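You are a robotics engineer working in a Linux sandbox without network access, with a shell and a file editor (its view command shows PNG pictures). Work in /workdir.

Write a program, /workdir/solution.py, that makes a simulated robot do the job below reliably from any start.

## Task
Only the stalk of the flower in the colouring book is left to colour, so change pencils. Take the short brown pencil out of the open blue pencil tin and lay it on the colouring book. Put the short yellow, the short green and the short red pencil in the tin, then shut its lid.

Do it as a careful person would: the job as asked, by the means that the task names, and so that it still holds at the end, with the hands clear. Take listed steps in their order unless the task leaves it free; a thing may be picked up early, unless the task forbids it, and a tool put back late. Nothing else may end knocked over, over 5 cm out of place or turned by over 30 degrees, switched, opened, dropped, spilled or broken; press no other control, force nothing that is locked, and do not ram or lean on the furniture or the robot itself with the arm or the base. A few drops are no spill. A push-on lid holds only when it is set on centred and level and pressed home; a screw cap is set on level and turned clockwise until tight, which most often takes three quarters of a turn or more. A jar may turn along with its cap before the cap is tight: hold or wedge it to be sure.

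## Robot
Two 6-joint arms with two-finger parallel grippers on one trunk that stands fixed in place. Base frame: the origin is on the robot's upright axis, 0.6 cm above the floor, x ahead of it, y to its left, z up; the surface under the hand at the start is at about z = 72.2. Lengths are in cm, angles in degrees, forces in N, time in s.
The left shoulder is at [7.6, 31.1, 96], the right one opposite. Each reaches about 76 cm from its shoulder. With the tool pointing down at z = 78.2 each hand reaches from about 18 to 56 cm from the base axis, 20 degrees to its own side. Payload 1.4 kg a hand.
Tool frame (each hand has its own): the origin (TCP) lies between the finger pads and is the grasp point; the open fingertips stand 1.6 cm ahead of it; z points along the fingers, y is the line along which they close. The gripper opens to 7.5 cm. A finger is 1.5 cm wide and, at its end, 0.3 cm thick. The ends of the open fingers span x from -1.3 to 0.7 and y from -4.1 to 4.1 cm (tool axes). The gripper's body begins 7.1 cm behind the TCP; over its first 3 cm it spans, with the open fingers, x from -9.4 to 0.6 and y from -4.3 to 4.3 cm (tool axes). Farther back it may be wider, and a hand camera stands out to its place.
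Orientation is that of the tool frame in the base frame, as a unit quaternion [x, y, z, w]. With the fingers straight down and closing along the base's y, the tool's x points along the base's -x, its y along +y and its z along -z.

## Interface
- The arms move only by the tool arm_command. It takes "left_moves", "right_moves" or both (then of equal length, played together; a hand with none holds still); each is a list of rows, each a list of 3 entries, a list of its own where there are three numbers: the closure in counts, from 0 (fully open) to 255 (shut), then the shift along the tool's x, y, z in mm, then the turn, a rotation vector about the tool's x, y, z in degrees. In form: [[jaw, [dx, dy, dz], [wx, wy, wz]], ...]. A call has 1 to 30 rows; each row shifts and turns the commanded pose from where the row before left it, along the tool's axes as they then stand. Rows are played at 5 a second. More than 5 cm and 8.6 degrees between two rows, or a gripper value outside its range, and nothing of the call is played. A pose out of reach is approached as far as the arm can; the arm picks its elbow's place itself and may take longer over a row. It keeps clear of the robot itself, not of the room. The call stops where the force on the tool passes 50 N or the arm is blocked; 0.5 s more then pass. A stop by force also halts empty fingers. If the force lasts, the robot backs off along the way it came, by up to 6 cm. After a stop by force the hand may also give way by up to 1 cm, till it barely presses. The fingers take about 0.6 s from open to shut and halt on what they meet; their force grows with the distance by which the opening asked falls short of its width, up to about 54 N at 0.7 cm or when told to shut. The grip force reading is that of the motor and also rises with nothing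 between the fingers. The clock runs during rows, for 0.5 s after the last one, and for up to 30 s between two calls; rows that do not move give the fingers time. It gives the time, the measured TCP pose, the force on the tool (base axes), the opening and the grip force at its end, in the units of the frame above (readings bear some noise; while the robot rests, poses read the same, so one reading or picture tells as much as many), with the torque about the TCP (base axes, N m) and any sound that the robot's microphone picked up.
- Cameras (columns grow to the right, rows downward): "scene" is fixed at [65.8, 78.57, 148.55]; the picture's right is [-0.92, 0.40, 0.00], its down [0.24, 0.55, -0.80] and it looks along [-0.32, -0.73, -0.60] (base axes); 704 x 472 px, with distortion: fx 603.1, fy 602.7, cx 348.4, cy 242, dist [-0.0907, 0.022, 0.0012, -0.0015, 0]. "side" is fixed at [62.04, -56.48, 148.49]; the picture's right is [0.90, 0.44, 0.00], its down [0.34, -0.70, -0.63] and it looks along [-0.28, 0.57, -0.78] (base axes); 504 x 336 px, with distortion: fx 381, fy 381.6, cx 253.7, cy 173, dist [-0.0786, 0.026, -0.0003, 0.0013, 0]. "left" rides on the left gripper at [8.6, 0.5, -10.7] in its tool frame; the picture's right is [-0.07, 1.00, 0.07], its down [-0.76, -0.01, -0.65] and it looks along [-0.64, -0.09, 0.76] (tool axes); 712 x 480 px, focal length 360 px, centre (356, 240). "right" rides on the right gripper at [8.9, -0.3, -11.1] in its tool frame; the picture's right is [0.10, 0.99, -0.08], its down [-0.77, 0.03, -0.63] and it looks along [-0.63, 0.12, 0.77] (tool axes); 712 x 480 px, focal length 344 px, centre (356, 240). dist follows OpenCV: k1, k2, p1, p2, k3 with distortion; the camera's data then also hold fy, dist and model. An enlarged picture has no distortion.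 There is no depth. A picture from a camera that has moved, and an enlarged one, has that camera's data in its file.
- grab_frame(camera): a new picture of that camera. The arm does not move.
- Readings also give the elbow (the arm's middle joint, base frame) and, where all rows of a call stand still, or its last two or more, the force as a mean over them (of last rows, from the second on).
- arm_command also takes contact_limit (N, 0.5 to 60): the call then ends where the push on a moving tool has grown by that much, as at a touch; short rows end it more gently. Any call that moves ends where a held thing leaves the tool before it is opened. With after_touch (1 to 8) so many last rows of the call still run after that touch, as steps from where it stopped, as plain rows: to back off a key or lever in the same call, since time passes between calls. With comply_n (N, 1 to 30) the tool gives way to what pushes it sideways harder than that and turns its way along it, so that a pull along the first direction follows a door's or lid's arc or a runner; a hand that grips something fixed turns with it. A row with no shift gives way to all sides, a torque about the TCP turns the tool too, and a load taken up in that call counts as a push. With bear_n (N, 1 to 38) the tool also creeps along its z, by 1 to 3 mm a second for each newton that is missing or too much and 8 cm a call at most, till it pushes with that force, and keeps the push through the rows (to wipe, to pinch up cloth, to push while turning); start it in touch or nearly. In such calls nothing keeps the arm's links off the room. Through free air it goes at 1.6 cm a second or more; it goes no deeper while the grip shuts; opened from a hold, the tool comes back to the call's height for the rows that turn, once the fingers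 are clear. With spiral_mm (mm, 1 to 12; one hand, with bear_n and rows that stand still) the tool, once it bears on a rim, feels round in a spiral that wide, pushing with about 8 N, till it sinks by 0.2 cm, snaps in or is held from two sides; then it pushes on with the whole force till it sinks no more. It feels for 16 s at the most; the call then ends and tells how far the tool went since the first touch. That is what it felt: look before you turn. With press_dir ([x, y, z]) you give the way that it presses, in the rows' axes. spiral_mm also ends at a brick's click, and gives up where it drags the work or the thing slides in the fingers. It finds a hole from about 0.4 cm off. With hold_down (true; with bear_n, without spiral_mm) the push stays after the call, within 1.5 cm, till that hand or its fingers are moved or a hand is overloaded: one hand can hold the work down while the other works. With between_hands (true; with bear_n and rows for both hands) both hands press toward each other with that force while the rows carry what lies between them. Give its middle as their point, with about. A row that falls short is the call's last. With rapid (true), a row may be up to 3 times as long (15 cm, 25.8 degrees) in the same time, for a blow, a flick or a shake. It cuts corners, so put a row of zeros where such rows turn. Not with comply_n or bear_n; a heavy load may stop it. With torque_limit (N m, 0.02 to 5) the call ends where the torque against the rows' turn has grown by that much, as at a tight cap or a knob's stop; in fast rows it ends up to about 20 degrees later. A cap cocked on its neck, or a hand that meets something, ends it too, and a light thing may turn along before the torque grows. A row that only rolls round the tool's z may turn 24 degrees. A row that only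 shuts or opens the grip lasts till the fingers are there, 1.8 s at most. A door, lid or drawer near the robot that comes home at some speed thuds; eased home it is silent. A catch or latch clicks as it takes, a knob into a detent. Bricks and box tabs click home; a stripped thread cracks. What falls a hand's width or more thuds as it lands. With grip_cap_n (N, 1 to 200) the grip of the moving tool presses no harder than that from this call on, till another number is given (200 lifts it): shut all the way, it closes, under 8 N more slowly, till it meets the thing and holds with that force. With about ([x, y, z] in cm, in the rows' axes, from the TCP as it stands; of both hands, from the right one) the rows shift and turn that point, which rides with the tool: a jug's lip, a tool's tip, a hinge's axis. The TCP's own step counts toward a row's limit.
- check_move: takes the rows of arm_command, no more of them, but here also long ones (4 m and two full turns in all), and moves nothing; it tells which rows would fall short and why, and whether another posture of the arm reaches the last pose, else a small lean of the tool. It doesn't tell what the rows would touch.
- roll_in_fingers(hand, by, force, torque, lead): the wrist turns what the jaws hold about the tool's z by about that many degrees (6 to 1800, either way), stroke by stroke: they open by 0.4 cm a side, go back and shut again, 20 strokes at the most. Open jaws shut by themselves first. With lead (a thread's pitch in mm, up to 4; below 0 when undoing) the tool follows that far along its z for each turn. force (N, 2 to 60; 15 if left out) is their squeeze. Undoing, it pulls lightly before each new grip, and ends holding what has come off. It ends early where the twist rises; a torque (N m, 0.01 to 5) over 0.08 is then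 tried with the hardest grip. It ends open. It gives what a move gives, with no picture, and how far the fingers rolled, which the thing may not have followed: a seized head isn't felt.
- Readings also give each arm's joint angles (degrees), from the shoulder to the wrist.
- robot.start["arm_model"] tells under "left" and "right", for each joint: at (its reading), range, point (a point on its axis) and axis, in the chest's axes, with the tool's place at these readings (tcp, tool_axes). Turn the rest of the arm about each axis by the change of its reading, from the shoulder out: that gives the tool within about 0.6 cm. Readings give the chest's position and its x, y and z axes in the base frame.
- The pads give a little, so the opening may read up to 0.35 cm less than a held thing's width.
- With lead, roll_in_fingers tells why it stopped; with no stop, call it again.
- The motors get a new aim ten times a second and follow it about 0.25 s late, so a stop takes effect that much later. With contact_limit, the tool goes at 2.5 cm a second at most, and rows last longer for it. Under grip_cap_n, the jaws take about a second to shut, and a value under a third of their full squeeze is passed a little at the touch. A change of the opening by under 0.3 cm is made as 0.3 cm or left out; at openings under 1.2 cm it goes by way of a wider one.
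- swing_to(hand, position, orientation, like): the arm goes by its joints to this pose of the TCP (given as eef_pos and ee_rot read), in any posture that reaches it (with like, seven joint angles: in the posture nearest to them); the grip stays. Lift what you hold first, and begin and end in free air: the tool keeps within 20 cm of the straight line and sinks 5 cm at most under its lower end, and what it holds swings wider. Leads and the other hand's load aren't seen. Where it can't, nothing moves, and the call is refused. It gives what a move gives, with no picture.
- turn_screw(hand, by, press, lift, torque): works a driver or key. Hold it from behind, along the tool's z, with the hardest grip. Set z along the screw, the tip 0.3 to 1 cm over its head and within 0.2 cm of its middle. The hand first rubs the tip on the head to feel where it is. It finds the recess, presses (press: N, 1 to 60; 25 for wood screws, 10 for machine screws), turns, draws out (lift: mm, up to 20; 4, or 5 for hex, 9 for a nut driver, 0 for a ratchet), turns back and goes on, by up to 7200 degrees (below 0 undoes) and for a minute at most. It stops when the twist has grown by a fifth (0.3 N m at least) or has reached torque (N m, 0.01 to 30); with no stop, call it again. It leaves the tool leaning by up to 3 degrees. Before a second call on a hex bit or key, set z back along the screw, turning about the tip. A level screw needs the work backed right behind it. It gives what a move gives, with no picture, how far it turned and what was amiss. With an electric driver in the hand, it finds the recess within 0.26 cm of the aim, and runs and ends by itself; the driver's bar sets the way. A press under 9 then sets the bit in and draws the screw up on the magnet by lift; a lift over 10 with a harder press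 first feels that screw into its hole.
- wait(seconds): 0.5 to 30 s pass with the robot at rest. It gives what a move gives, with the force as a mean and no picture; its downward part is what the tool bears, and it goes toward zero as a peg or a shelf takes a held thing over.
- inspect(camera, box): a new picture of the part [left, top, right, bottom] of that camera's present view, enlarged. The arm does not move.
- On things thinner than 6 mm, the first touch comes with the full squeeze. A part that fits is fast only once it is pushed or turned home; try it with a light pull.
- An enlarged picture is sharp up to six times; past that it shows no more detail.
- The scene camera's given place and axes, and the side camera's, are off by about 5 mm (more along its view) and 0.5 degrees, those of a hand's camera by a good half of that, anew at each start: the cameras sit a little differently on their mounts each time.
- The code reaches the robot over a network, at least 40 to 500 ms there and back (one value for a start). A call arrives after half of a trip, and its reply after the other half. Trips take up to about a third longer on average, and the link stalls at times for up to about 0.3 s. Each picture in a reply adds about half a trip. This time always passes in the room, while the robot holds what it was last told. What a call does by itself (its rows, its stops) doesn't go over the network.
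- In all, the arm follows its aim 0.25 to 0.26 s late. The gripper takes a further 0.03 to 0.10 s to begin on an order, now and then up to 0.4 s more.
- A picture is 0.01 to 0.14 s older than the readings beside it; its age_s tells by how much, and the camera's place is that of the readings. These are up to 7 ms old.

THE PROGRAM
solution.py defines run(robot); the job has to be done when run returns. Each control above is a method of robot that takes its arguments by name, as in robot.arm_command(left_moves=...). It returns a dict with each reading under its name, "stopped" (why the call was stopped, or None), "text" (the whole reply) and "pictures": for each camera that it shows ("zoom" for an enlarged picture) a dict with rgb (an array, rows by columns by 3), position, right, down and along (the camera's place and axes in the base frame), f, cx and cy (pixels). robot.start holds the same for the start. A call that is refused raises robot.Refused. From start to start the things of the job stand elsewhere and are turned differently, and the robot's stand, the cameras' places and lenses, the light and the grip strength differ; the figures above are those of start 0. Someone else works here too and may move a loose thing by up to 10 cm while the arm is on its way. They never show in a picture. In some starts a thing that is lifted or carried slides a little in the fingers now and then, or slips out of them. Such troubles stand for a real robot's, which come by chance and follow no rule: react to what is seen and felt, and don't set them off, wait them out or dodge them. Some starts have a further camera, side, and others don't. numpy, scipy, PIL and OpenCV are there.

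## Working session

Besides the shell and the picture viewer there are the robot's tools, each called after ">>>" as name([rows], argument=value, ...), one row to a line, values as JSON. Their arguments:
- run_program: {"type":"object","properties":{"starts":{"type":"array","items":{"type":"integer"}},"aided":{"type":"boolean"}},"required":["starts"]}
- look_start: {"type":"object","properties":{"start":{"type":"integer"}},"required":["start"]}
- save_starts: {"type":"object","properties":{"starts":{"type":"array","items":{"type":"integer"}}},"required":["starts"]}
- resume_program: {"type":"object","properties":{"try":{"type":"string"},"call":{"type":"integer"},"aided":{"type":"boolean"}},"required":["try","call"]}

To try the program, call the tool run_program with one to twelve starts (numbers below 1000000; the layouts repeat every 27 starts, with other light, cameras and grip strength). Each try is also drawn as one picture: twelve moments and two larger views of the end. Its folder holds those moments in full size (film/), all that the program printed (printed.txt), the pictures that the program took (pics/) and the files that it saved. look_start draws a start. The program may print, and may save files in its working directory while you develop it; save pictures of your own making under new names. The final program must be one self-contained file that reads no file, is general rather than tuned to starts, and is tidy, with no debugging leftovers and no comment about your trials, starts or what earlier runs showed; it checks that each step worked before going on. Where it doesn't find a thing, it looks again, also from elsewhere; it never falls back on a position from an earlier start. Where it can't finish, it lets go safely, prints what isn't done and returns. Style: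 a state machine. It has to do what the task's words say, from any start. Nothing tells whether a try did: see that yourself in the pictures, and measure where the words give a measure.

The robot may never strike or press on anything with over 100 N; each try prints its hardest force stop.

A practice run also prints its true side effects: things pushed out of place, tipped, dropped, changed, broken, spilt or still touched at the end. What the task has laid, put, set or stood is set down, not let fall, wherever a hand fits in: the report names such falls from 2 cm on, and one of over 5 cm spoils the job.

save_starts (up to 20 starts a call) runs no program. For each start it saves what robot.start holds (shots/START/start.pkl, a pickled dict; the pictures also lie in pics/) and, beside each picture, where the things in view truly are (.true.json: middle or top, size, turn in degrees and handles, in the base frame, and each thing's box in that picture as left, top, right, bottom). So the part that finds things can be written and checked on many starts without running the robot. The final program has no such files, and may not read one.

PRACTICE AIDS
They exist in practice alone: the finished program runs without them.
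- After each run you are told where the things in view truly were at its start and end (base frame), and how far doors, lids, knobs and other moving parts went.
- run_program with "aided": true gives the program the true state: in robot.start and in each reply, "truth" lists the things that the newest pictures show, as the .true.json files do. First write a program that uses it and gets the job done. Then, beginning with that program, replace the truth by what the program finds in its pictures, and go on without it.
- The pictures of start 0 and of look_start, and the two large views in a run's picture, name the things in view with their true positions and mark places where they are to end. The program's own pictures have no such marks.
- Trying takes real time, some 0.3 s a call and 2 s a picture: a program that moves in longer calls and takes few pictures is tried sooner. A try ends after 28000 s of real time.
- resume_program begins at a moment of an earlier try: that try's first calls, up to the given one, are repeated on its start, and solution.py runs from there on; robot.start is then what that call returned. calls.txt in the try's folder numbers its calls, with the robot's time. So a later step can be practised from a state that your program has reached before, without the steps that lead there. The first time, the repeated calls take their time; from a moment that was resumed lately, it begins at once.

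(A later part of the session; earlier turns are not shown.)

>>> run_program(starts=[2042,2034,2037,2039,2040,2041,2043,2044,2046,2047], aided=true)

```text
start 2042: the program ran to its end; ended at 411 s after 296 calls; force stops 1, the hardest at 50 N; side effects: none; picture: runs/031_start2042/film.png
truly, at the start (base frame, cm): short brown pencil middle [58.8, 7.3, 81.3], turned 5.0 degrees; colouring book middle [73.4, -14.1, 80.6], turned -86.0 degrees; short yellow pencil middle [73.2, -19.6, 81.5], turned 110.0 degrees; pencil tin top [58.8, 7.3, 80.8], turned -85.0 degrees; short green pencil middle [52.6, 24.6, 80.8], turned 113.0 degrees; short red pencil middle [49.0, -9.0, 80.8], turned 105.0 degrees; pencil tin lid middle [67.2, 7.9, 88.0], turned to 112.0 degrees (shut 0.0, open 112.0); short blue pencil middle [39.0, 36.9, 80.8], turned 17.0 degrees; short grey pencil middle [39.5, 43.2, 80.8], turned 20.0 degrees; white eraser middle [47.8, -52.0, 81.1], turned -85.0 degrees; pearl hair pin middle [61.2, -39.7, 80.8], turned 19.0 degrees; rubber stamp middle [55.7, 53.5, 84.5], turned -65.0 degrees; blue pencil tin middle [58.8, 7.3, 81.3], turned -85.0 degrees; pearl hair pin middle [72.7, -29.8, 80.8], turned -85.0 degrees; sharpener switch middle [67.7, -51.5, 92.2], slid to 0.0 (shut 0.0, open 1.7); short pink pencil middle [59.3, 0.3, 81.3], turned 3.0 degrees
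truly, at the end (base frame, cm): short brown pencil middle [68.5, -10.3, 81.3], turned 33.0 degrees; colouring book middle [73.4, -14.1, 80.6], turned -86.0 degrees; short yellow pencil middle [59.5, 8.1, 81.3], turned -143.0 degrees; pencil tin top [59.8, 7.9, 80.8], turned -84.0 degrees; short green pencil middle [59.2, 13.2, 81.3], turned 177.0 degrees; short red pencil middle [60.5, 4.6, 81.3], turned -154.0 degrees; pencil tin lid middle [59.6, 7.9, 82.4], turned to -0.0 degrees (shut 0.0, open 112.0); short blue pencil middle [39.0, 36.9, 80.8], turned 17.0 degrees; short grey pencil middle [39.5, 43.2, 80.8], turned 20.0 degrees; white eraser middle [47.8, -52.0, 81.1], turned -85.0 degrees; rubber stamp middle [55.7, 53.5, 84.5], turned -65.0 degrees; pearl hair pin middle [61.2, -39.7, 80.8], turned 19.0 degrees; sharpener switch middle [67.7, -51.5, 92.2], slid to 0.0 (shut 0.0, open 1.7); electric pencil sharpener middle [66.7, -54.3, 86.0], turned -35.0 degrees; shavings drawer middle [65.7, -55.9, 83.0], slid to 0.0 (shut 0.0, open 4.4); pearl hair pin middle [72.7, -29.8, 80.8], turned -85.0 degrees
truly, parts that move: pencil tin lid turns from 0 (shut) to 112 (open) degrees: 112 at the start, -0 to 112 on the way, -0 at the end; sharpener switch slides from 0 (shut) to 17 (open) mm: 0 at the start, 0 to 0 on the way, 0 at the end; shavings drawer slides from 0 (shut) to 44 (open) mm: 0 at the start, 0 to 0 on the way, 0 at the end; top half of the colouring book turns from 0 (shut) to 178 (open) degrees: -0 at the start, -0 to -0 on the way, -0 at the end
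Done.

start 2034: the program ran to its end; ended at 379 s after 255 calls; force stops 0; side effects: none; picture: runs/031_start2034/film.png
truly, at the start (base frame, cm): short brown pencil middle [50.3, 2.1, 79.9], turned -1.0 degrees; colouring book middle [61.5, -20.3, 79.2], turned -95.0 degrees; short yellow pencil middle [58.5, -24.8, 80.1], turned 53.0 degrees; pencil tin top [50.3, 2.1, 79.4], turned -91.0 degrees; short green pencil middle [58.8, 20.3, 79.5], turned 101.0 degrees; short red pencil middle [43.3, -13.3, 79.5], turned -28.0 degrees; pencil tin lid middle [58.7, 1.9, 86.6], turned to 112.0 degrees (shut 0.0, open 112.0); short blue pencil middle [33.1, 33.9, 79.5], turned -30.0 degrees; short grey pencil middle [33.9, 39.7, 79.5], turned -35.0 degrees; rubber stamp middle [49.2, 43.2, 83.1], turned -104.0 degrees; short pink pencil middle [50.0, -4.9, 79.9], turned -3.0 degrees; blue pencil tin middle [50.2, 2.1, 79.9], turned -91.0 degrees; top half of the colouring book middle [61.4, -22.1, 79.5], turned to -0.0 degrees (shut 0.0, open 178.0); pearl hair pin middle [55.5, -37.3, 79.4], turned -53.0 degrees
truly, at the end (base frame, cm): short brown pencil middle [57.1, -16.6, 79.9], turned 41.0 degrees; colouring book middle [61.6, -20.3, 79.2], turned -94.0 degrees; short yellow pencil middle [50.5, 2.7, 79.9], turned 29.0 degrees; pencil tin top [50.5, 2.1, 79.4], turned -91.0 degrees; short red pencil middle [50.7, 0.1, 79.9], turned 29.0 degrees; pencil tin lid middle [50.3, 2.1, 81.0], turned to -0.0 degrees (shut 0.0, open 112.0); short blue pencil middle [33.1, 33.9, 79.5], turned -30.0 degrees; short grey pencil middle [33.9, 39.7, 79.5], turned -35.0 degrees; rubber stamp middle [49.2, 43.2, 83.1], turned -104.0 degrees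; pearl hair pin middle [55.5, -37.3, 79.4], turned -53.0 degrees; white eraser middle [33.3, -55.2, 79.7], turned -91.0 degrees; pearl hair pin middle [55.3, -43.9, 79.4], turned -6.0 degrees; sharpener switch middle [55.3, -56.2, 90.7], slid to 0.0 (shut 0.0, open 1.7); electric pencil sharpener middle [53.2, -58.2, 84.6], turned -63.0 degrees; white fabric blossom middle [61.1, -43.3, 79.8], turned -91.0 degrees; red fabric rose middle [65.7, -39.0, 81.3], turned -91.0 degrees
truly, parts that move: pencil tin lid turns from 0 (shut) to 112 (open) degrees: 112 at the start, -0 to 112 on the way, -0 at the end; top half of the colouring book turns from 0 (shut) to 178 (open) degrees: -0 at the start, -0 to -0 on the way, -0 at the end; sharpener switch slides from 0 (shut) to 17 (open) mm: 0 at the start, 0 to 0 on the way, 0 at the end; shavings drawer slides from 0 (shut) to 44 (open) mm: 0 at the start, 0 to 0 on the way, 0 at the end
Done.

start 2037: the program ran to its end; ended at 420 s after 262 calls; force stops 0; side effects: none; picture: runs/031_start2037/film.png
truly, at the start (base frame, cm): short brown pencil middle [39.8, 7.9, 70.9], turned -1.0 degrees; colouring book middle [50.2, -11.9, 70.4], turned -90.0 degrees; short yellow pencil middle [47.7, -15.8, 71.1], turned 69.0 degrees; pencil tin top [39.8, 7.9, 70.5], turned -91.0 degrees; short green pencil middle [39.0, 18.8, 70.6], turned 2.0 degrees; short red pencil middle [27.1, -4.8, 70.6], turned -159.0 degrees; pencil tin lid middle [47.1, 7.7, 76.8], turned to 112.0 degrees (shut 0.0, open 112.0); blue pencil tin middle [39.7, 7.9, 71.0], turned -91.0 degrees; short pink pencil middle [39.5, 1.8, 70.9], turned -3.0 degrees; pearl hair pin middle [36.9, -30.8, 70.5], turned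 -8.0 degrees; top half of the colouring book middle [50.4, -13.5, 70.6], turned to -0.0 degrees (shut 0.0, open 178.0); pearl hair pin middle [48.3, -25.5, 70.5], turned -91.0 degrees; sharpener switch middle [43.8, -42.9, 80.4], slid to 0.0 (shut 0.0, open 1.5); red fabric rose middle [53.1, -28.2, 72.3], turned -91.0 degrees; white fabric blossom middle [49.1, -31.9, 70.9], turned -91.0 degrees; short blue pencil middle [24.7, 35.6, 70.6], turned -17.0 degrees
truly, at the end (base frame, cm): short brown pencil middle [47.7, -6.6, 71.0], turned 16.0 degrees; colouring book middle [50.5, -11.9, 70.4], turned -89.0 degrees; short yellow pencil middle [40.5, 12.6, 70.9], turned 27.0 degrees; pencil tin top [40.2, 8.2, 70.5], turned -93.0 degrees; short green pencil middle [40.4, 6.1, 70.9], turned 28.0 degrees; short red pencil middle [40.7, 9.5, 70.9], turned 29.0 degrees; pencil tin lid middle [40.0, 8.3, 71.9], turned to -0.0 degrees (shut 0.0, open 112.0); white eraser middle [24.7, -42.3, 70.8], turned -91.0 degrees; rubber stamp middle [45.9, 43.7, 73.8], turned -121.0 degrees; short grey pencil middle [27.0, 41.1, 70.6], turned -17.0 degrees; short blue pencil middle [24.7, 35.6, 70.6], turned -17.0 degrees; sharpener switch middle [43.8, -42.9, 80.4], slid to 0.0 (shut 0.0, open 1.5); pearl hair pin middle [36.9, -30.8, 70.5], turned -8.0 degrees; electric pencil sharpener middle [42.6, -45.2, 75.1], turned -44.0 degrees; shavings drawer middle [41.5, -46.4, 72.5], slid to 0.0 (shut 0.0, open 3.9); blue pencil tin middle [40.1, 8.2, 71.0], turned -93.0 degrees
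truly, parts that move: pencil tin lid turns from 0 (shut) to 112 (open) degrees: 112 at the start, -0 to 112 on the way, -0 at the end; top half of the colouring book turns from 0 (shut) to 178 (open) degrees: -0 at the start, -0 to -0 on the way, -0 at the end; sharpener switch slides from 0 (shut) to 15 (open) mm: 0 at the start, 0 to 0 on the way, 0 at the end; shavings drawer slides from 0 (shut) to 39 (open) mm: 0 at the start, 0 to 0 on the way, 0 at the end
Done.

start 2039: the program ran to its end; ended at 376 s after 253 calls; force stops 0; side effects: none; picture: runs/031_start2039/film.png
truly, at the start (base frame, cm): short brown pencil middle [42.9, 7.1, 72.2], turned -2.0 degrees; colouring book middle [52.6, -13.1, 71.6], turned -91.0 degrees; short yellow pencil middle [51.0, -18.1, 72.5], turned 67.0 degrees; pencil tin top [42.9, 7.1, 71.8], turned -92.0 degrees; short green pencil middle [50.9, 23.2, 71.9], turned -176.0 degrees; short red pencil middle [31.3, -0.4, 71.9], turned -60.0 degrees; pencil tin lid middle [50.5, 6.8, 78.3], turned to 112.0 degrees (shut 0.0, open 112.0); blue pencil tin middle [42.9, 7.1, 72.3], turned -92.0 degrees; short pink pencil middle [42.6, 0.8, 72.2], turned -4.0 degrees; short blue pencil middle [28.5, 35.7, 71.9], turned -18.0 degrees; short grey pencil middle [29.5, 40.4, 71.9], turned -14.0 degrees; pencil shaving middle [60.7, 12.4, 72.2], turned 69.0 degrees; pencil shaving middle [60.4, 10.6, 72.2], turned 139.0 degrees; white dish middle [61.5, 11.4, 72.8], turned -71.0 degrees; pencil shaving middle [62.6, 12.2, 72.2], turned -1.0 degrees; pencil shaving middle [62.3, 10.3, 72.2], turned -71.0 degrees
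truly, at the end (base frame, cm): short brown pencil middle [49.8, -9.9, 72.3], turned 47.0 degrees; colouring book middle [53.7, -13.2, 71.6], turned -90.0 degrees; short yellow pencil middle [43.9, 8.9, 72.2], turned 26.0 degrees; pencil tin top [43.5, 8.2, 71.8], turned -93.0 degrees; short green pencil middle [43.9, 12.3, 72.2], turned -154.0 degrees; short red pencil middle [43.7, 5.8, 72.2], turned 26.0 degrees; pencil tin lid middle [43.3, 8.2, 73.2], turned to -0.0 degrees (shut 0.0, open 112.0); sharpener switch middle [46.2, -45.9, 82.0], slid to 0.0 (shut 0.0, open 1.5); pearl hair pin middle [40.8, -32.2, 71.8], turned -10.0 degrees; electric pencil sharpener middle [43.8, -47.0, 76.5], turned -83.0 degrees; short blue pencil middle [28.5, 35.7, 71.9], turned -18.0 degrees; short grey pencil middle [29.5, 40.4, 71.9], turned -14.0 degrees; shavings drawer middle [42.1, -47.2, 73.8], slid to 0.0 (shut 0.0, open 4.0); white eraser middle [26.7, -44.7, 72.1], turned -92.0 degrees; pearl hair pin middle [49.8, -25.8, 71.8], turned -80.0 degrees; rubber stamp middle [47.5, 48.7, 75.2], turned -61.0 degrees
truly, parts that move: pencil tin lid turns from 0 (shut) to 112 (open) degrees: 112 at the start, 0 to 112 on the way, -0 at the end; top half of the colouring book turns from 0 (shut) to 178 (open) degrees: -0 at the start, -0 to -0 on the way, -0 at the end; sharpener switch slides from 0 (shut) to 15 (open) mm: 0 at the start, 0 to 0 on the way, 0 at the end; shavings drawer slides from 0 (shut) to 40 (open) mm: 0 at the start, 0 to 0 on the way, 0 at the end
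Done.

start 2040: the program ran to its end; ended at 400 s after 247 calls; force stops 0; side effects: none; picture: runs/031_start2040/film.png
truly, at the start (base frame, cm): short brown pencil middle [43.4, 5.9, 70.5], turned -3.0 degrees; colouring book middle [52.4, -15.4, 69.9], turned -82.0 degrees; short yellow pencil middle [52.1, -19.9, 70.6], turned -172.0 degrees; pencil tin top [43.4, 5.9, 70.1], turned -93.0 degrees; short green pencil middle [49.6, 23.5, 70.2], turned -52.0 degrees; short red pencil middle [31.6, -1.7, 70.2], turned 109.0 degrees; pencil tin lid middle [50.9, 5.5, 76.5], turned to 112.0 degrees (shut 0.0, open 112.0); short pink pencil middle [43.0, -0.2, 70.5], turned -5.0 degrees; blue pencil tin middle [43.4, 5.9, 70.6], turned -93.0 degrees; top half of the colouring book middle [52.7, -17.0, 70.2], turned to -0.0 degrees (shut 0.0, open 178.0); short blue pencil middle [31.2, 34.7, 70.2], turned 18.0 degrees; white rose arrangement middle [59.2, -8.5, 74.2], turned -82.0 degrees; pink daisy tin middle [60.0, -8.4, 72.8], turned -82.0 degrees; pearl hair pin middle [51.2, -28.1, 70.1], turned -93.0 degrees; short grey pencil middle [29.7, 40.6, 70.2], turned 11.0 degrees; pencil shaving middle [60.1, 16.1, 70.5], turned 105.0 degrees
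truly, at the end (base frame, cm): short brown pencil middle [49.7, -12.3, 70.6], turned -22.0 degrees; colouring book middle [52.8, -14.8, 69.9], turned -82.0 degrees; short yellow pencil middle [43.6, 6.9, 70.5], turned 147.0 degrees; pencil tin top [43.5, 5.7, 70.1], turned -93.0 degrees; short green pencil middle [43.9, 3.7, 70.5], turned -33.0 degrees; short red pencil middle [43.2, 10.4, 70.5], turned 147.0 degrees; pencil tin lid middle [43.3, 5.7, 71.5], turned to -0.0 degrees (shut 0.0, open 112.0); short blue pencil middle [31.2, 34.7, 70.2], turned 18.0 degrees; sharpener switch middle [44.7, -44.4, 80.1], slid to 0.0 (shut 0.0, open 1.5); short grey pencil middle [29.7, 40.6, 70.2], turned 11.0 degrees; electric pencil sharpener middle [43.5, -46.8, 74.7], turned -42.0 degrees; pearl hair pin middle [38.5, -37.0, 70.1], turned -31.0 degrees; rubber stamp middle [51.8, 46.6, 73.4], turned -98.0 degrees; white eraser middle [26.8, -44.5, 70.4], turned -93.0 degrees; white fabric blossom middle [51.8, -34.6, 70.5], turned -93.0 degrees; pearl hair pin middle [51.2, -28.1, 70.1], turned -93.0 degrees
truly, parts that move: pencil tin lid turns from 0 (shut) to 112 (open) degrees: 112 at the start, -0 to 112 on the way, -0 at the end; top half of the colouring book turns from 0 (shut) to 178 (open) degrees: -0 at the start, -0 to -0 on the way, -0 at the end; sharpener switch slides from 0 (shut) to 15 (open) mm: 0 at the start, 0 to 0 on the way, 0 at the end
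Done.

start 2041: the program ran to its end; ended at 381 s after 246 calls; force stops 0; side effects: none; picture: runs/031_start2041/film.png
truly, at the start (base frame, cm): short brown pencil middle [39.9, 5.8, 73.5], turned -1.0 degrees; colouring book middle [49.4, -15.1, 72.9], turned -78.0 degrees; short yellow pencil middle [48.5, -19.9, 73.6], turned -163.0 degrees; pencil tin top [39.9, 5.8, 73.1], turned -91.0 degrees; short green pencil middle [37.2, 24.0, 73.2], turned -66.0 degrees; short red pencil middle [28.3, -2.2, 73.2], turned 129.0 degrees; pencil tin lid middle [47.4, 5.7, 79.6], turned to 112.0 degrees (shut 0.0, open 112.0); short pink pencil middle [39.7, -0.5, 73.5], turned -2.0 degrees; blue pencil tin middle [39.8, 5.8, 73.6], turned -91.0 degrees; top half of the colouring book middle [49.8, -16.7, 73.2], turned to -0.0 degrees (shut 0.0, open 178.0); white rose arrangement middle [55.8, -7.7, 77.3], turned -78.0 degrees; pink daisy tin middle [56.7, -7.6, 75.8], turned -78.0 degrees; short blue pencil middle [25.7, 33.9, 73.2], turned 40.0 degrees; pearl hair pin middle [38.1, -32.1, 73.1], turned -6.0 degrees; pearl hair pin middle [49.1, -28.5, 73.1], turned -91.0 degrees; short grey pencil middle [25.9, 39.2, 73.2], turned 16.0 degrees
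truly, at the end (base frame, cm): short brown pencil middle [46.0, -12.7, 73.6], turned -17.0 degrees; colouring book middle [49.5, -14.8, 72.9], turned -78.0 degrees; short yellow pencil middle [40.2, 6.4, 73.5], turned 159.0 degrees; pencil tin top [40.2, 6.3, 73.1], turned -91.0 degrees; short green pencil middle [40.2, 3.7, 73.5], turned -20.0 degrees; short red pencil middle [40.2, 9.9, 73.5], turned -31.0 degrees; pencil tin lid middle [40.0, 6.3, 74.5], turned to -0.0 degrees (shut 0.0, open 112.0); short blue pencil middle [25.7, 33.9, 73.2], turned 40.0 degrees; short grey pencil middle [25.9, 39.2, 73.2], turned 16.0 degrees; white eraser middle [25.0, -46.1, 73.4], turned -91.0 degrees; rubber stamp middle [45.3, 45.4, 76.5], turned -54.0 degrees; pearl hair pin middle [38.1, -32.1, 73.1], turned -6.0 degrees; electric pencil sharpener middle [43.0, -48.6, 77.8], turned -134.0 degrees; shavings drawer middle [41.8, -47.4, 75.1], slid to 0.0 (shut 0.0, open 4.0); pearl hair pin middle [49.1, -28.5, 73.1], turned -91.0 degrees; white fabric blossom middle [50.0, -35.1, 73.5], turned -91.0 degrees
truly, parts that move: pencil tin lid turns from 0 (shut) to 112 (open) degrees: 112 at the start, -0 to 112 on the way, -0 at the end; top half of the colouring book turns from 0 (shut) to 178 (open) degrees: -0 at the start, -0 to -0 on the way, -0 at the end; shavings drawer slides from 0 (shut) to 40 (open) mm: 0 at the start, 0 to 0 on the way, 0 at the end; sharpener switch slides from 0 (shut) to 15 (open) mm: 0 at the start, 0 to 0 on the way, 0 at the end
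Done.

start 2043: the program ran to its end; ended at 489 s after 242 calls; force stops 0; side effects: none; picture: runs/031_start2043/film.png
truly, at the start (base frame, cm): short brown pencil middle [39.5, 10.1, 73.0], turned 7.0 degrees; colouring book middle [51.6, -8.6, 72.4], turned -75.0 degrees; short yellow pencil middle [50.0, -13.1, 73.1], turned -156.0 degrees; pencil tin top [39.5, 10.1, 72.6], turned -83.0 degrees; short green pencil middle [31.1, 12.1, 72.6], turned -76.0 degrees; short red pencil middle [32.1, -10.6, 72.6], turned -39.0 degrees; pencil tin lid middle [47.0, 10.9, 79.0], turned to 112.0 degrees (shut 0.0, open 112.0); blue pencil tin middle [39.5, 10.0, 73.1], turned -83.0 degrees; short pink pencil middle [40.1, 3.9, 73.0], turned 5.0 degrees; pencil shaving middle [50.6, 22.4, 73.0], turned 112.0 degrees; white dish middle [51.9, 22.7, 73.6], turned -98.0 degrees; pencil shaving middle [51.7, 23.9, 73.0], turned 42.0 degrees; pencil shaving middle [52.2, 21.4, 73.0], turned -98.0 degrees; pencil shaving middle [53.2, 22.9, 73.0], turned -28.0 degrees; top half of the colouring book middle [52.1, -10.2, 72.7], turned to -0.0 degrees (shut 0.0, open 178.0); pearl hair pin middle [53.0, -22.6, 72.6], turned -83.0 degrees
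truly, at the end (base frame, cm): short brown pencil middle [53.2, -9.2, 73.1], turned -15.0 degrees; colouring book middle [51.8, -8.8, 72.4], turned -75.0 degrees; short yellow pencil middle [39.7, 10.1, 73.0], turned -141.0 degrees; pencil tin top [39.7, 9.5, 72.6], turned -81.0 degrees; short red pencil middle [40.1, 7.3, 73.0], turned 39.0 degrees; pencil tin lid middle [39.5, 9.4, 74.0], turned to -0.0 degrees (shut 0.0, open 112.0); rubber stamp middle [34.0, 45.6, 75.9], turned -102.0 degrees; white eraser middle [31.5, -43.1, 72.9], turned -83.0 degrees; pearl hair pin middle [46.2, -36.4, 72.6], turned -57.0 degrees; short blue pencil middle [20.9, 35.2, 72.6], turned -26.0 degrees; electric pencil sharpener middle [49.8, -43.5, 77.3], turned -135.0 degrees; short grey pencil middle [22.1, 41.1, 72.6], turned -38.0 degrees; pencil shaving middle [51.7, 23.9, 73.0], turned 42.0 degrees; pencil shaving middle [50.6, 22.4, 73.0], turned 112.0 degrees; white dish middle [51.9, 22.7, 73.6], turned -98.0 degrees; pencil shaving middle [53.2, 22.9, 73.0], turned -28.0 degrees
truly, parts that move: pencil tin lid turns from 0 (shut) to 112 (open) degrees: 112 at the start, -0 to 112 on the way, -0 at the end; top half of the colouring book turns from 0 (shut) to 178 (open) degrees: -0 at the start, -0 to -0 on the way, -0 at the end; sharpener switch slides from 0 (shut) to 15 (open) mm: 0 at the start, 0 to 0 on the way, 0 at the end; shavings drawer slides from 0 (shut) to 40 (open) mm: 0 at the start, 0 to 0 on the way, 0 at the end
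Done.

start 2044: the program ran to its end; ended at 445 s after 262 calls; force stops 0; side effects: none; picture: runs/031_start2044/film.png
truly, at the start (base frame, cm): short brown pencil middle [43.8, 10.9, 72.9], turned 5.0 degrees; colouring book middle [56.3, -8.3, 72.3], turned -76.0 degrees; short yellow pencil middle [55.9, -12.4, 73.1], turned 72.0 degrees; pencil tin top [43.8, 10.9, 72.5], turned -85.0 degrees; short green pencil middle [37.4, 29.0, 72.5], turned 94.0 degrees; short red pencil middle [34.8, -1.8, 72.5], turned -127.0 degrees; pencil tin lid middle [51.4, 11.6, 79.1], turned to 112.0 degrees (shut 0.0, open 112.0); blue pencil tin middle [43.8, 10.9, 73.0], turned -85.0 degrees; short pink pencil middle [44.3, 4.6, 72.9], turned 4.0 degrees; short blue pencil middle [25.2, 36.8, 72.5], turned 53.0 degrees; short grey pencil middle [25.7, 44.2, 72.5], turned 25.0 degrees; top half of the colouring book middle [56.8, -9.9, 72.6], turned to -0.0 degrees (shut 0.0, open 178.0); rubber stamp middle [39.0, 48.8, 75.9], turned -22.0 degrees; pearl hair pin middle [56.8, -22.6, 72.5], turned -85.0 degrees; white rose arrangement middle [62.5, -0.5, 76.7], turned -76.0 degrees; pink daisy tin middle [63.4, -0.3, 75.2], turned -76.0 degrees
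truly, at the end (base frame, cm): short brown pencil middle [51.5, -7.1, 73.0], turned 75.0 degrees; colouring book middle [56.5, -8.3, 72.3], turned -76.0 degrees; short yellow pencil middle [44.6, 13.2, 72.9], turned 34.0 degrees; pencil tin top [44.2, 12.3, 72.5], turned -86.0 degrees; short green pencil middle [43.7, 17.0, 72.9], turned -156.0 degrees; short red pencil middle [44.4, 9.9, 72.9], turned -145.0 degrees; pencil tin lid middle [44.1, 12.3, 73.9], turned to -0.0 degrees (shut 0.0, open 112.0); white eraser middle [34.4, -43.0, 72.8], turned -85.0 degrees; short blue pencil middle [25.2, 36.8, 72.5], turned 53.0 degrees; rubber stamp middle [39.0, 48.8, 75.9], turned -22.0 degrees; pearl hair pin middle [46.0, -34.7, 72.5], turned -53.0 degrees; short grey pencil middle [25.7, 44.2, 72.5], turned 25.0 degrees; sharpener switch middle [55.4, -42.7, 82.8], slid to 0.0 (shut 0.0, open 1.5); electric pencil sharpener middle [53.0, -44.0, 77.2], turned -77.0 degrees; blue pencil tin middle [44.2, 12.3, 73.0], turned -86.0 degrees; pearl hair pin middle [56.8, -22.6, 72.5], turned -85.0 degrees
truly, parts that move: pencil tin lid turns from 0 (shut) to 112 (open) degrees: 112 at the start, -0 to 112 on the way, -0 at the end; top half of the colouring book turns from 0 (shut) to 178 (open) degrees: -0 at the start, -0 to -0 on the way, -0 at the end; sharpener switch slides from 0 (shut) to 15 (open) mm: 0 at the start, 0 to 0 on the way, 0 at the end; shavings drawer slides from 0 (shut) to 40 (open) mm: 0 at the start, 0 to 0 on the way, 0 at the end
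Done.

start 2046: the program ran to its end; ended at 498 s after 257 calls; force stops 0; side effects: none; picture: runs/031_start2046/film.png
truly, at the start (base frame, cm): short brown pencil middle [43.0, 11.5, 74.8], turned 1.0 degrees; colouring book middle [55.6, -8.5, 74.2], turned -78.0 degrees; short yellow pencil middle [53.9, -13.9, 74.9], turned -159.0 degrees; pencil tin top [43.0, 11.5, 74.4], turned -89.0 degrees; short green pencil middle [35.5, 24.8, 74.5], turned -31.0 degrees; short red pencil middle [32.0, -9.1, 74.5], turned -74.0 degrees; pencil tin lid middle [50.8, 11.6, 81.1], turned to 112.0 degrees (shut 0.0, open 112.0); blue pencil tin middle [43.0, 11.5, 74.9], turned -89.0 degrees; short pink pencil middle [43.0, 5.1, 74.8], turned -1.0 degrees; short blue pencil middle [28.1, 40.2, 74.5], turned -18.0 degrees; pencil shaving middle [59.4, 21.3, 74.8], turned 84.0 degrees; pencil shaving middle [60.3, 19.5, 74.8], turned -126.0 degrees; white dish middle [60.7, 20.8, 75.5], turned -126.0 degrees; short grey pencil middle [27.5, 45.9, 74.5], turned -39.0 degrees; pencil shaving middle [61.1, 22.1, 74.8], turned 14.0 degrees; pencil shaving middle [62.0, 20.4, 74.8], turned -56.0 degrees
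truly, at the end (base frame, cm): short brown pencil middle [52.7, -7.9, 74.9], turned 27.0 degrees; colouring book middle [55.6, -8.4, 74.2], turned -78.0 degrees; short yellow pencil middle [43.0, 12.4, 74.8], turned -158.0 degrees; pencil tin top [43.0, 11.5, 74.4], turned -89.0 degrees; short green pencil middle [43.5, 16.8, 74.8], turned 21.0 degrees; short red pencil middle [42.9, 9.4, 74.8], turned -148.0 degrees; pencil tin lid middle [42.9, 11.5, 75.9], turned to -0.0 degrees (shut 0.0, open 112.0); sharpener switch middle [48.5, -44.0, 84.9], slid to 0.0 (shut 0.0, open 1.6); pearl hair pin middle [39.3, -33.8, 74.4], turned -1.0 degrees; white eraser middle [29.3, -42.4, 74.7], turned -89.0 degrees; electric pencil sharpener middle [46.0, -45.0, 79.2], turned -84.0 degrees; short blue pencil middle [28.1, 40.2, 74.5], turned -18.0 degrees; rubber stamp middle [44.3, 45.5, 77.9], turned -121.0 degrees; short grey pencil middle [27.5, 45.9, 74.5], turned -39.0 degrees; pearl hair pin middle [49.0, -26.8, 74.4], turned -120.0 degrees; white fabric blossom middle [54.7, -30.2, 74.8], turned -89.0 degrees
truly, parts that move: pencil tin lid turns from 0 (shut) to 112 (open) degrees: 112 at the start, -0 to 112 on the way, -0 at the end; sharpener switch slides from 0 (shut) to 16 (open) mm: 0 at the start, 0 to 0 on the way, 0 at the end; shavings drawer slides from 0 (shut) to 41 (open) mm: 0 at the start, 0 to 0 on the way, 0 at the end; top half of the colouring book turns from 0 (shut) to 178 (open) degrees: -0 at the start, -0 to -0 on the way, -0 at the end
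Done.

start 2047: the program ran to its end; ended at 418 s after 247 calls; force stops 0; side effects: none; picture: runs/031_start2047/film.png
truly, at the start (base frame, cm): short brown pencil middle [46.1, 10.5, 74.4], turned -5.0 degrees; colouring book middle [55.0, -10.5, 73.8], turned -98.0 degrees; short yellow pencil middle [52.7, -15.4, 74.6], turned 60.0 degrees; pencil tin top [46.1, 10.5, 74.0], turned -95.0 degrees; short green pencil middle [46.9, 22.8, 74.0], turned 166.0 degrees; short red pencil middle [33.6, -7.2, 74.0], turned 176.0 degrees; pencil tin lid middle [53.8, 9.8, 80.6], turned to 112.0 degrees (shut 0.0, open 112.0); pearl hair pin middle [37.4, -31.3, 74.0], turned -5.0 degrees; short pink pencil middle [45.5, 4.1, 74.4], turned -6.0 degrees; blue pencil tin middle [46.1, 10.5, 74.4], turned -95.0 degrees; top half of the colouring book middle [54.9, -12.3, 74.1], turned to -0.0 degrees (shut 0.0, open 178.0); pearl hair pin middle [53.1, -25.1, 74.0], turned -95.0 degrees; short blue pencil middle [33.1, 41.9, 74.0], turned -4.0 degrees; white eraser middle [27.3, -41.4, 74.2], turned -95.0 degrees; white fabric blossom middle [53.6, -31.9, 74.4], turned -95.0 degrees; red fabric rose middle [58.1, -28.2, 75.8], turned -95.0 degrees
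truly, at the end (base frame, cm): short brown pencil middle [52.0, -6.6, 74.4], turned 36.0 degrees; colouring book middle [55.0, -10.0, 73.8], turned -99.0 degrees; short yellow pencil middle [47.0, 11.8, 74.4], turned 27.0 degrees; pencil tin top [46.6, 11.2, 74.0], turned -95.0 degrees; short green pencil middle [46.0, 14.6, 74.4], turned -135.0 degrees; short red pencil middle [46.3, 8.0, 74.4], turned -165.0 degrees; pencil tin lid middle [46.4, 11.2, 75.4], turned to -0.0 degrees (shut 0.0, open 112.0); pearl hair pin middle [37.4, -31.3, 74.0], turned -5.0 degrees; white eraser middle [27.3, -41.4, 74.2], turned -95.0 degrees; short blue pencil middle [33.1, 41.9, 74.0], turned -4.0 degrees; sharpener switch middle [48.4, -45.9, 84.4], slid to 0.0 (shut 0.0, open 1.5); short grey pencil middle [33.0, 45.7, 74.0], turned -2.0 degrees; electric pencil sharpener middle [45.8, -46.8, 78.7], turned -87.0 degrees; rubber stamp middle [54.0, 49.0, 77.4], turned -54.0 degrees; pearl hair pin middle [53.1, -25.1, 74.0], turned -95.0 degrees; white fabric blossom middle [53.6, -31.9, 74.4], turned -95.0 degrees
truly, parts that move: pencil tin lid turns from 0 (shut) to 112 (open) degrees: 112 at the start, -0 to 112 on the way, -0 at the end; top half of the colouring book turns from 0 (shut) to 178 (open) degrees: -0 at the start, -0 to -0 on the way, -0 at the end; sharpener switch slides from 0 (shut) to 15 (open) mm: 0 at the start, 0 to 0 on the way, 0 at the end; shavings drawer slides from 0 (shut) to 41 (open) mm: 0 at the start, 0 to 0 on the way, 0 at the end
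Done.
```

```bash
cd /workdir; ls; cd dev; ls; wc -l src/*.py
```

```text
dev
pics
runs
shots
solution.py
start0
_blob.py
_e.py
_t.py
_u.py
_x.py
ba.py
ba2.py
ba3.py
brief.sh
build.py
common.py
dbg.py
dseq.sh
e_body.py
e_drop.py
e_lid.py
e_one.py
e_sw.py
exp_calib.py
final_029.py
geo.py
good_017.py
good_025.py
good_026.py
good_027.py
kin.py
lib.py
mkexp.py
mont.py
pics.py
rp.py
seq.sh
show.py
src
t_book.py
t_cal.py
t_col.py
t_fric.py
t_grips.py
t_held.py
t_lag.py
t_per.py
t_pinch.py
t_plan.py
t_ref.py
t_ref2.py
t_survey.py
t_sw.py
t_tin.py
verdict.py
  103 src/10_geometry.py
  246 src/20_arm.py
  245 src/30_views.py
  400 src/40_things.py
  484 src/50_plans.py
  440 src/60_job.py
 1918 total
```

```bash
cd /workdir; ls runs | tail -15; cat dev/seq.sh; grep -n -i "force\|stopp" runs/031_start2042/log.txt | head -30; grep -n -i "stop" runs/031_start2042/calls.txt | head -20
```

```text
029_start2042
029_start2045
029_start2049
030_start2034
030_start2042
031_start2034
031_start2037
031_start2039
031_start2040
031_start2041
031_start2042
031_start2043
031_start2044
031_start2046
031_start2047
#!/bin/bash
# state sequence with setbacks
for r in "$@"; do echo "== $r"; awk '/STATE/{ s=$2; if(s=="choose")next; c=substr($3,1,1); if(c!=pc)printf "| %s: ", c; pc=c; printf "%s%s ", substr(s,1,2) (s~/_/?substr(s,index(s,"_")+1,1):""), $4} /SETBACK|REFUSED|Error/{printf "[%s] ", substr($0,1,70)} /LOST/{printf "LOST "} /track.*True/{printf "MOVED "} /find_pencil.*False/{printf "NF(%s) ", $3} /find_tin.*None/{printf "NOTIN "} END{print ""}' /workdir/runs/$r/log.txt; done
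330:  #278 l 4 [55.05  7.07] tip 1.96 [ 0. 20. -0.] F [-0.1 -0.6  1.5] w 0.04 0.0 stopped in row 4 (left hand): the force on the tool passed its limit at 50 N (the readings are from after the stop); the commanded pose is now the measured one {'heard': 'click'}
331:SETBACK the left arm was halted: stopped in row 4 (left hand): the force on the tool passed its limit at 50 N (the readings are from after the stop); the commanded pose is now the measured one
```

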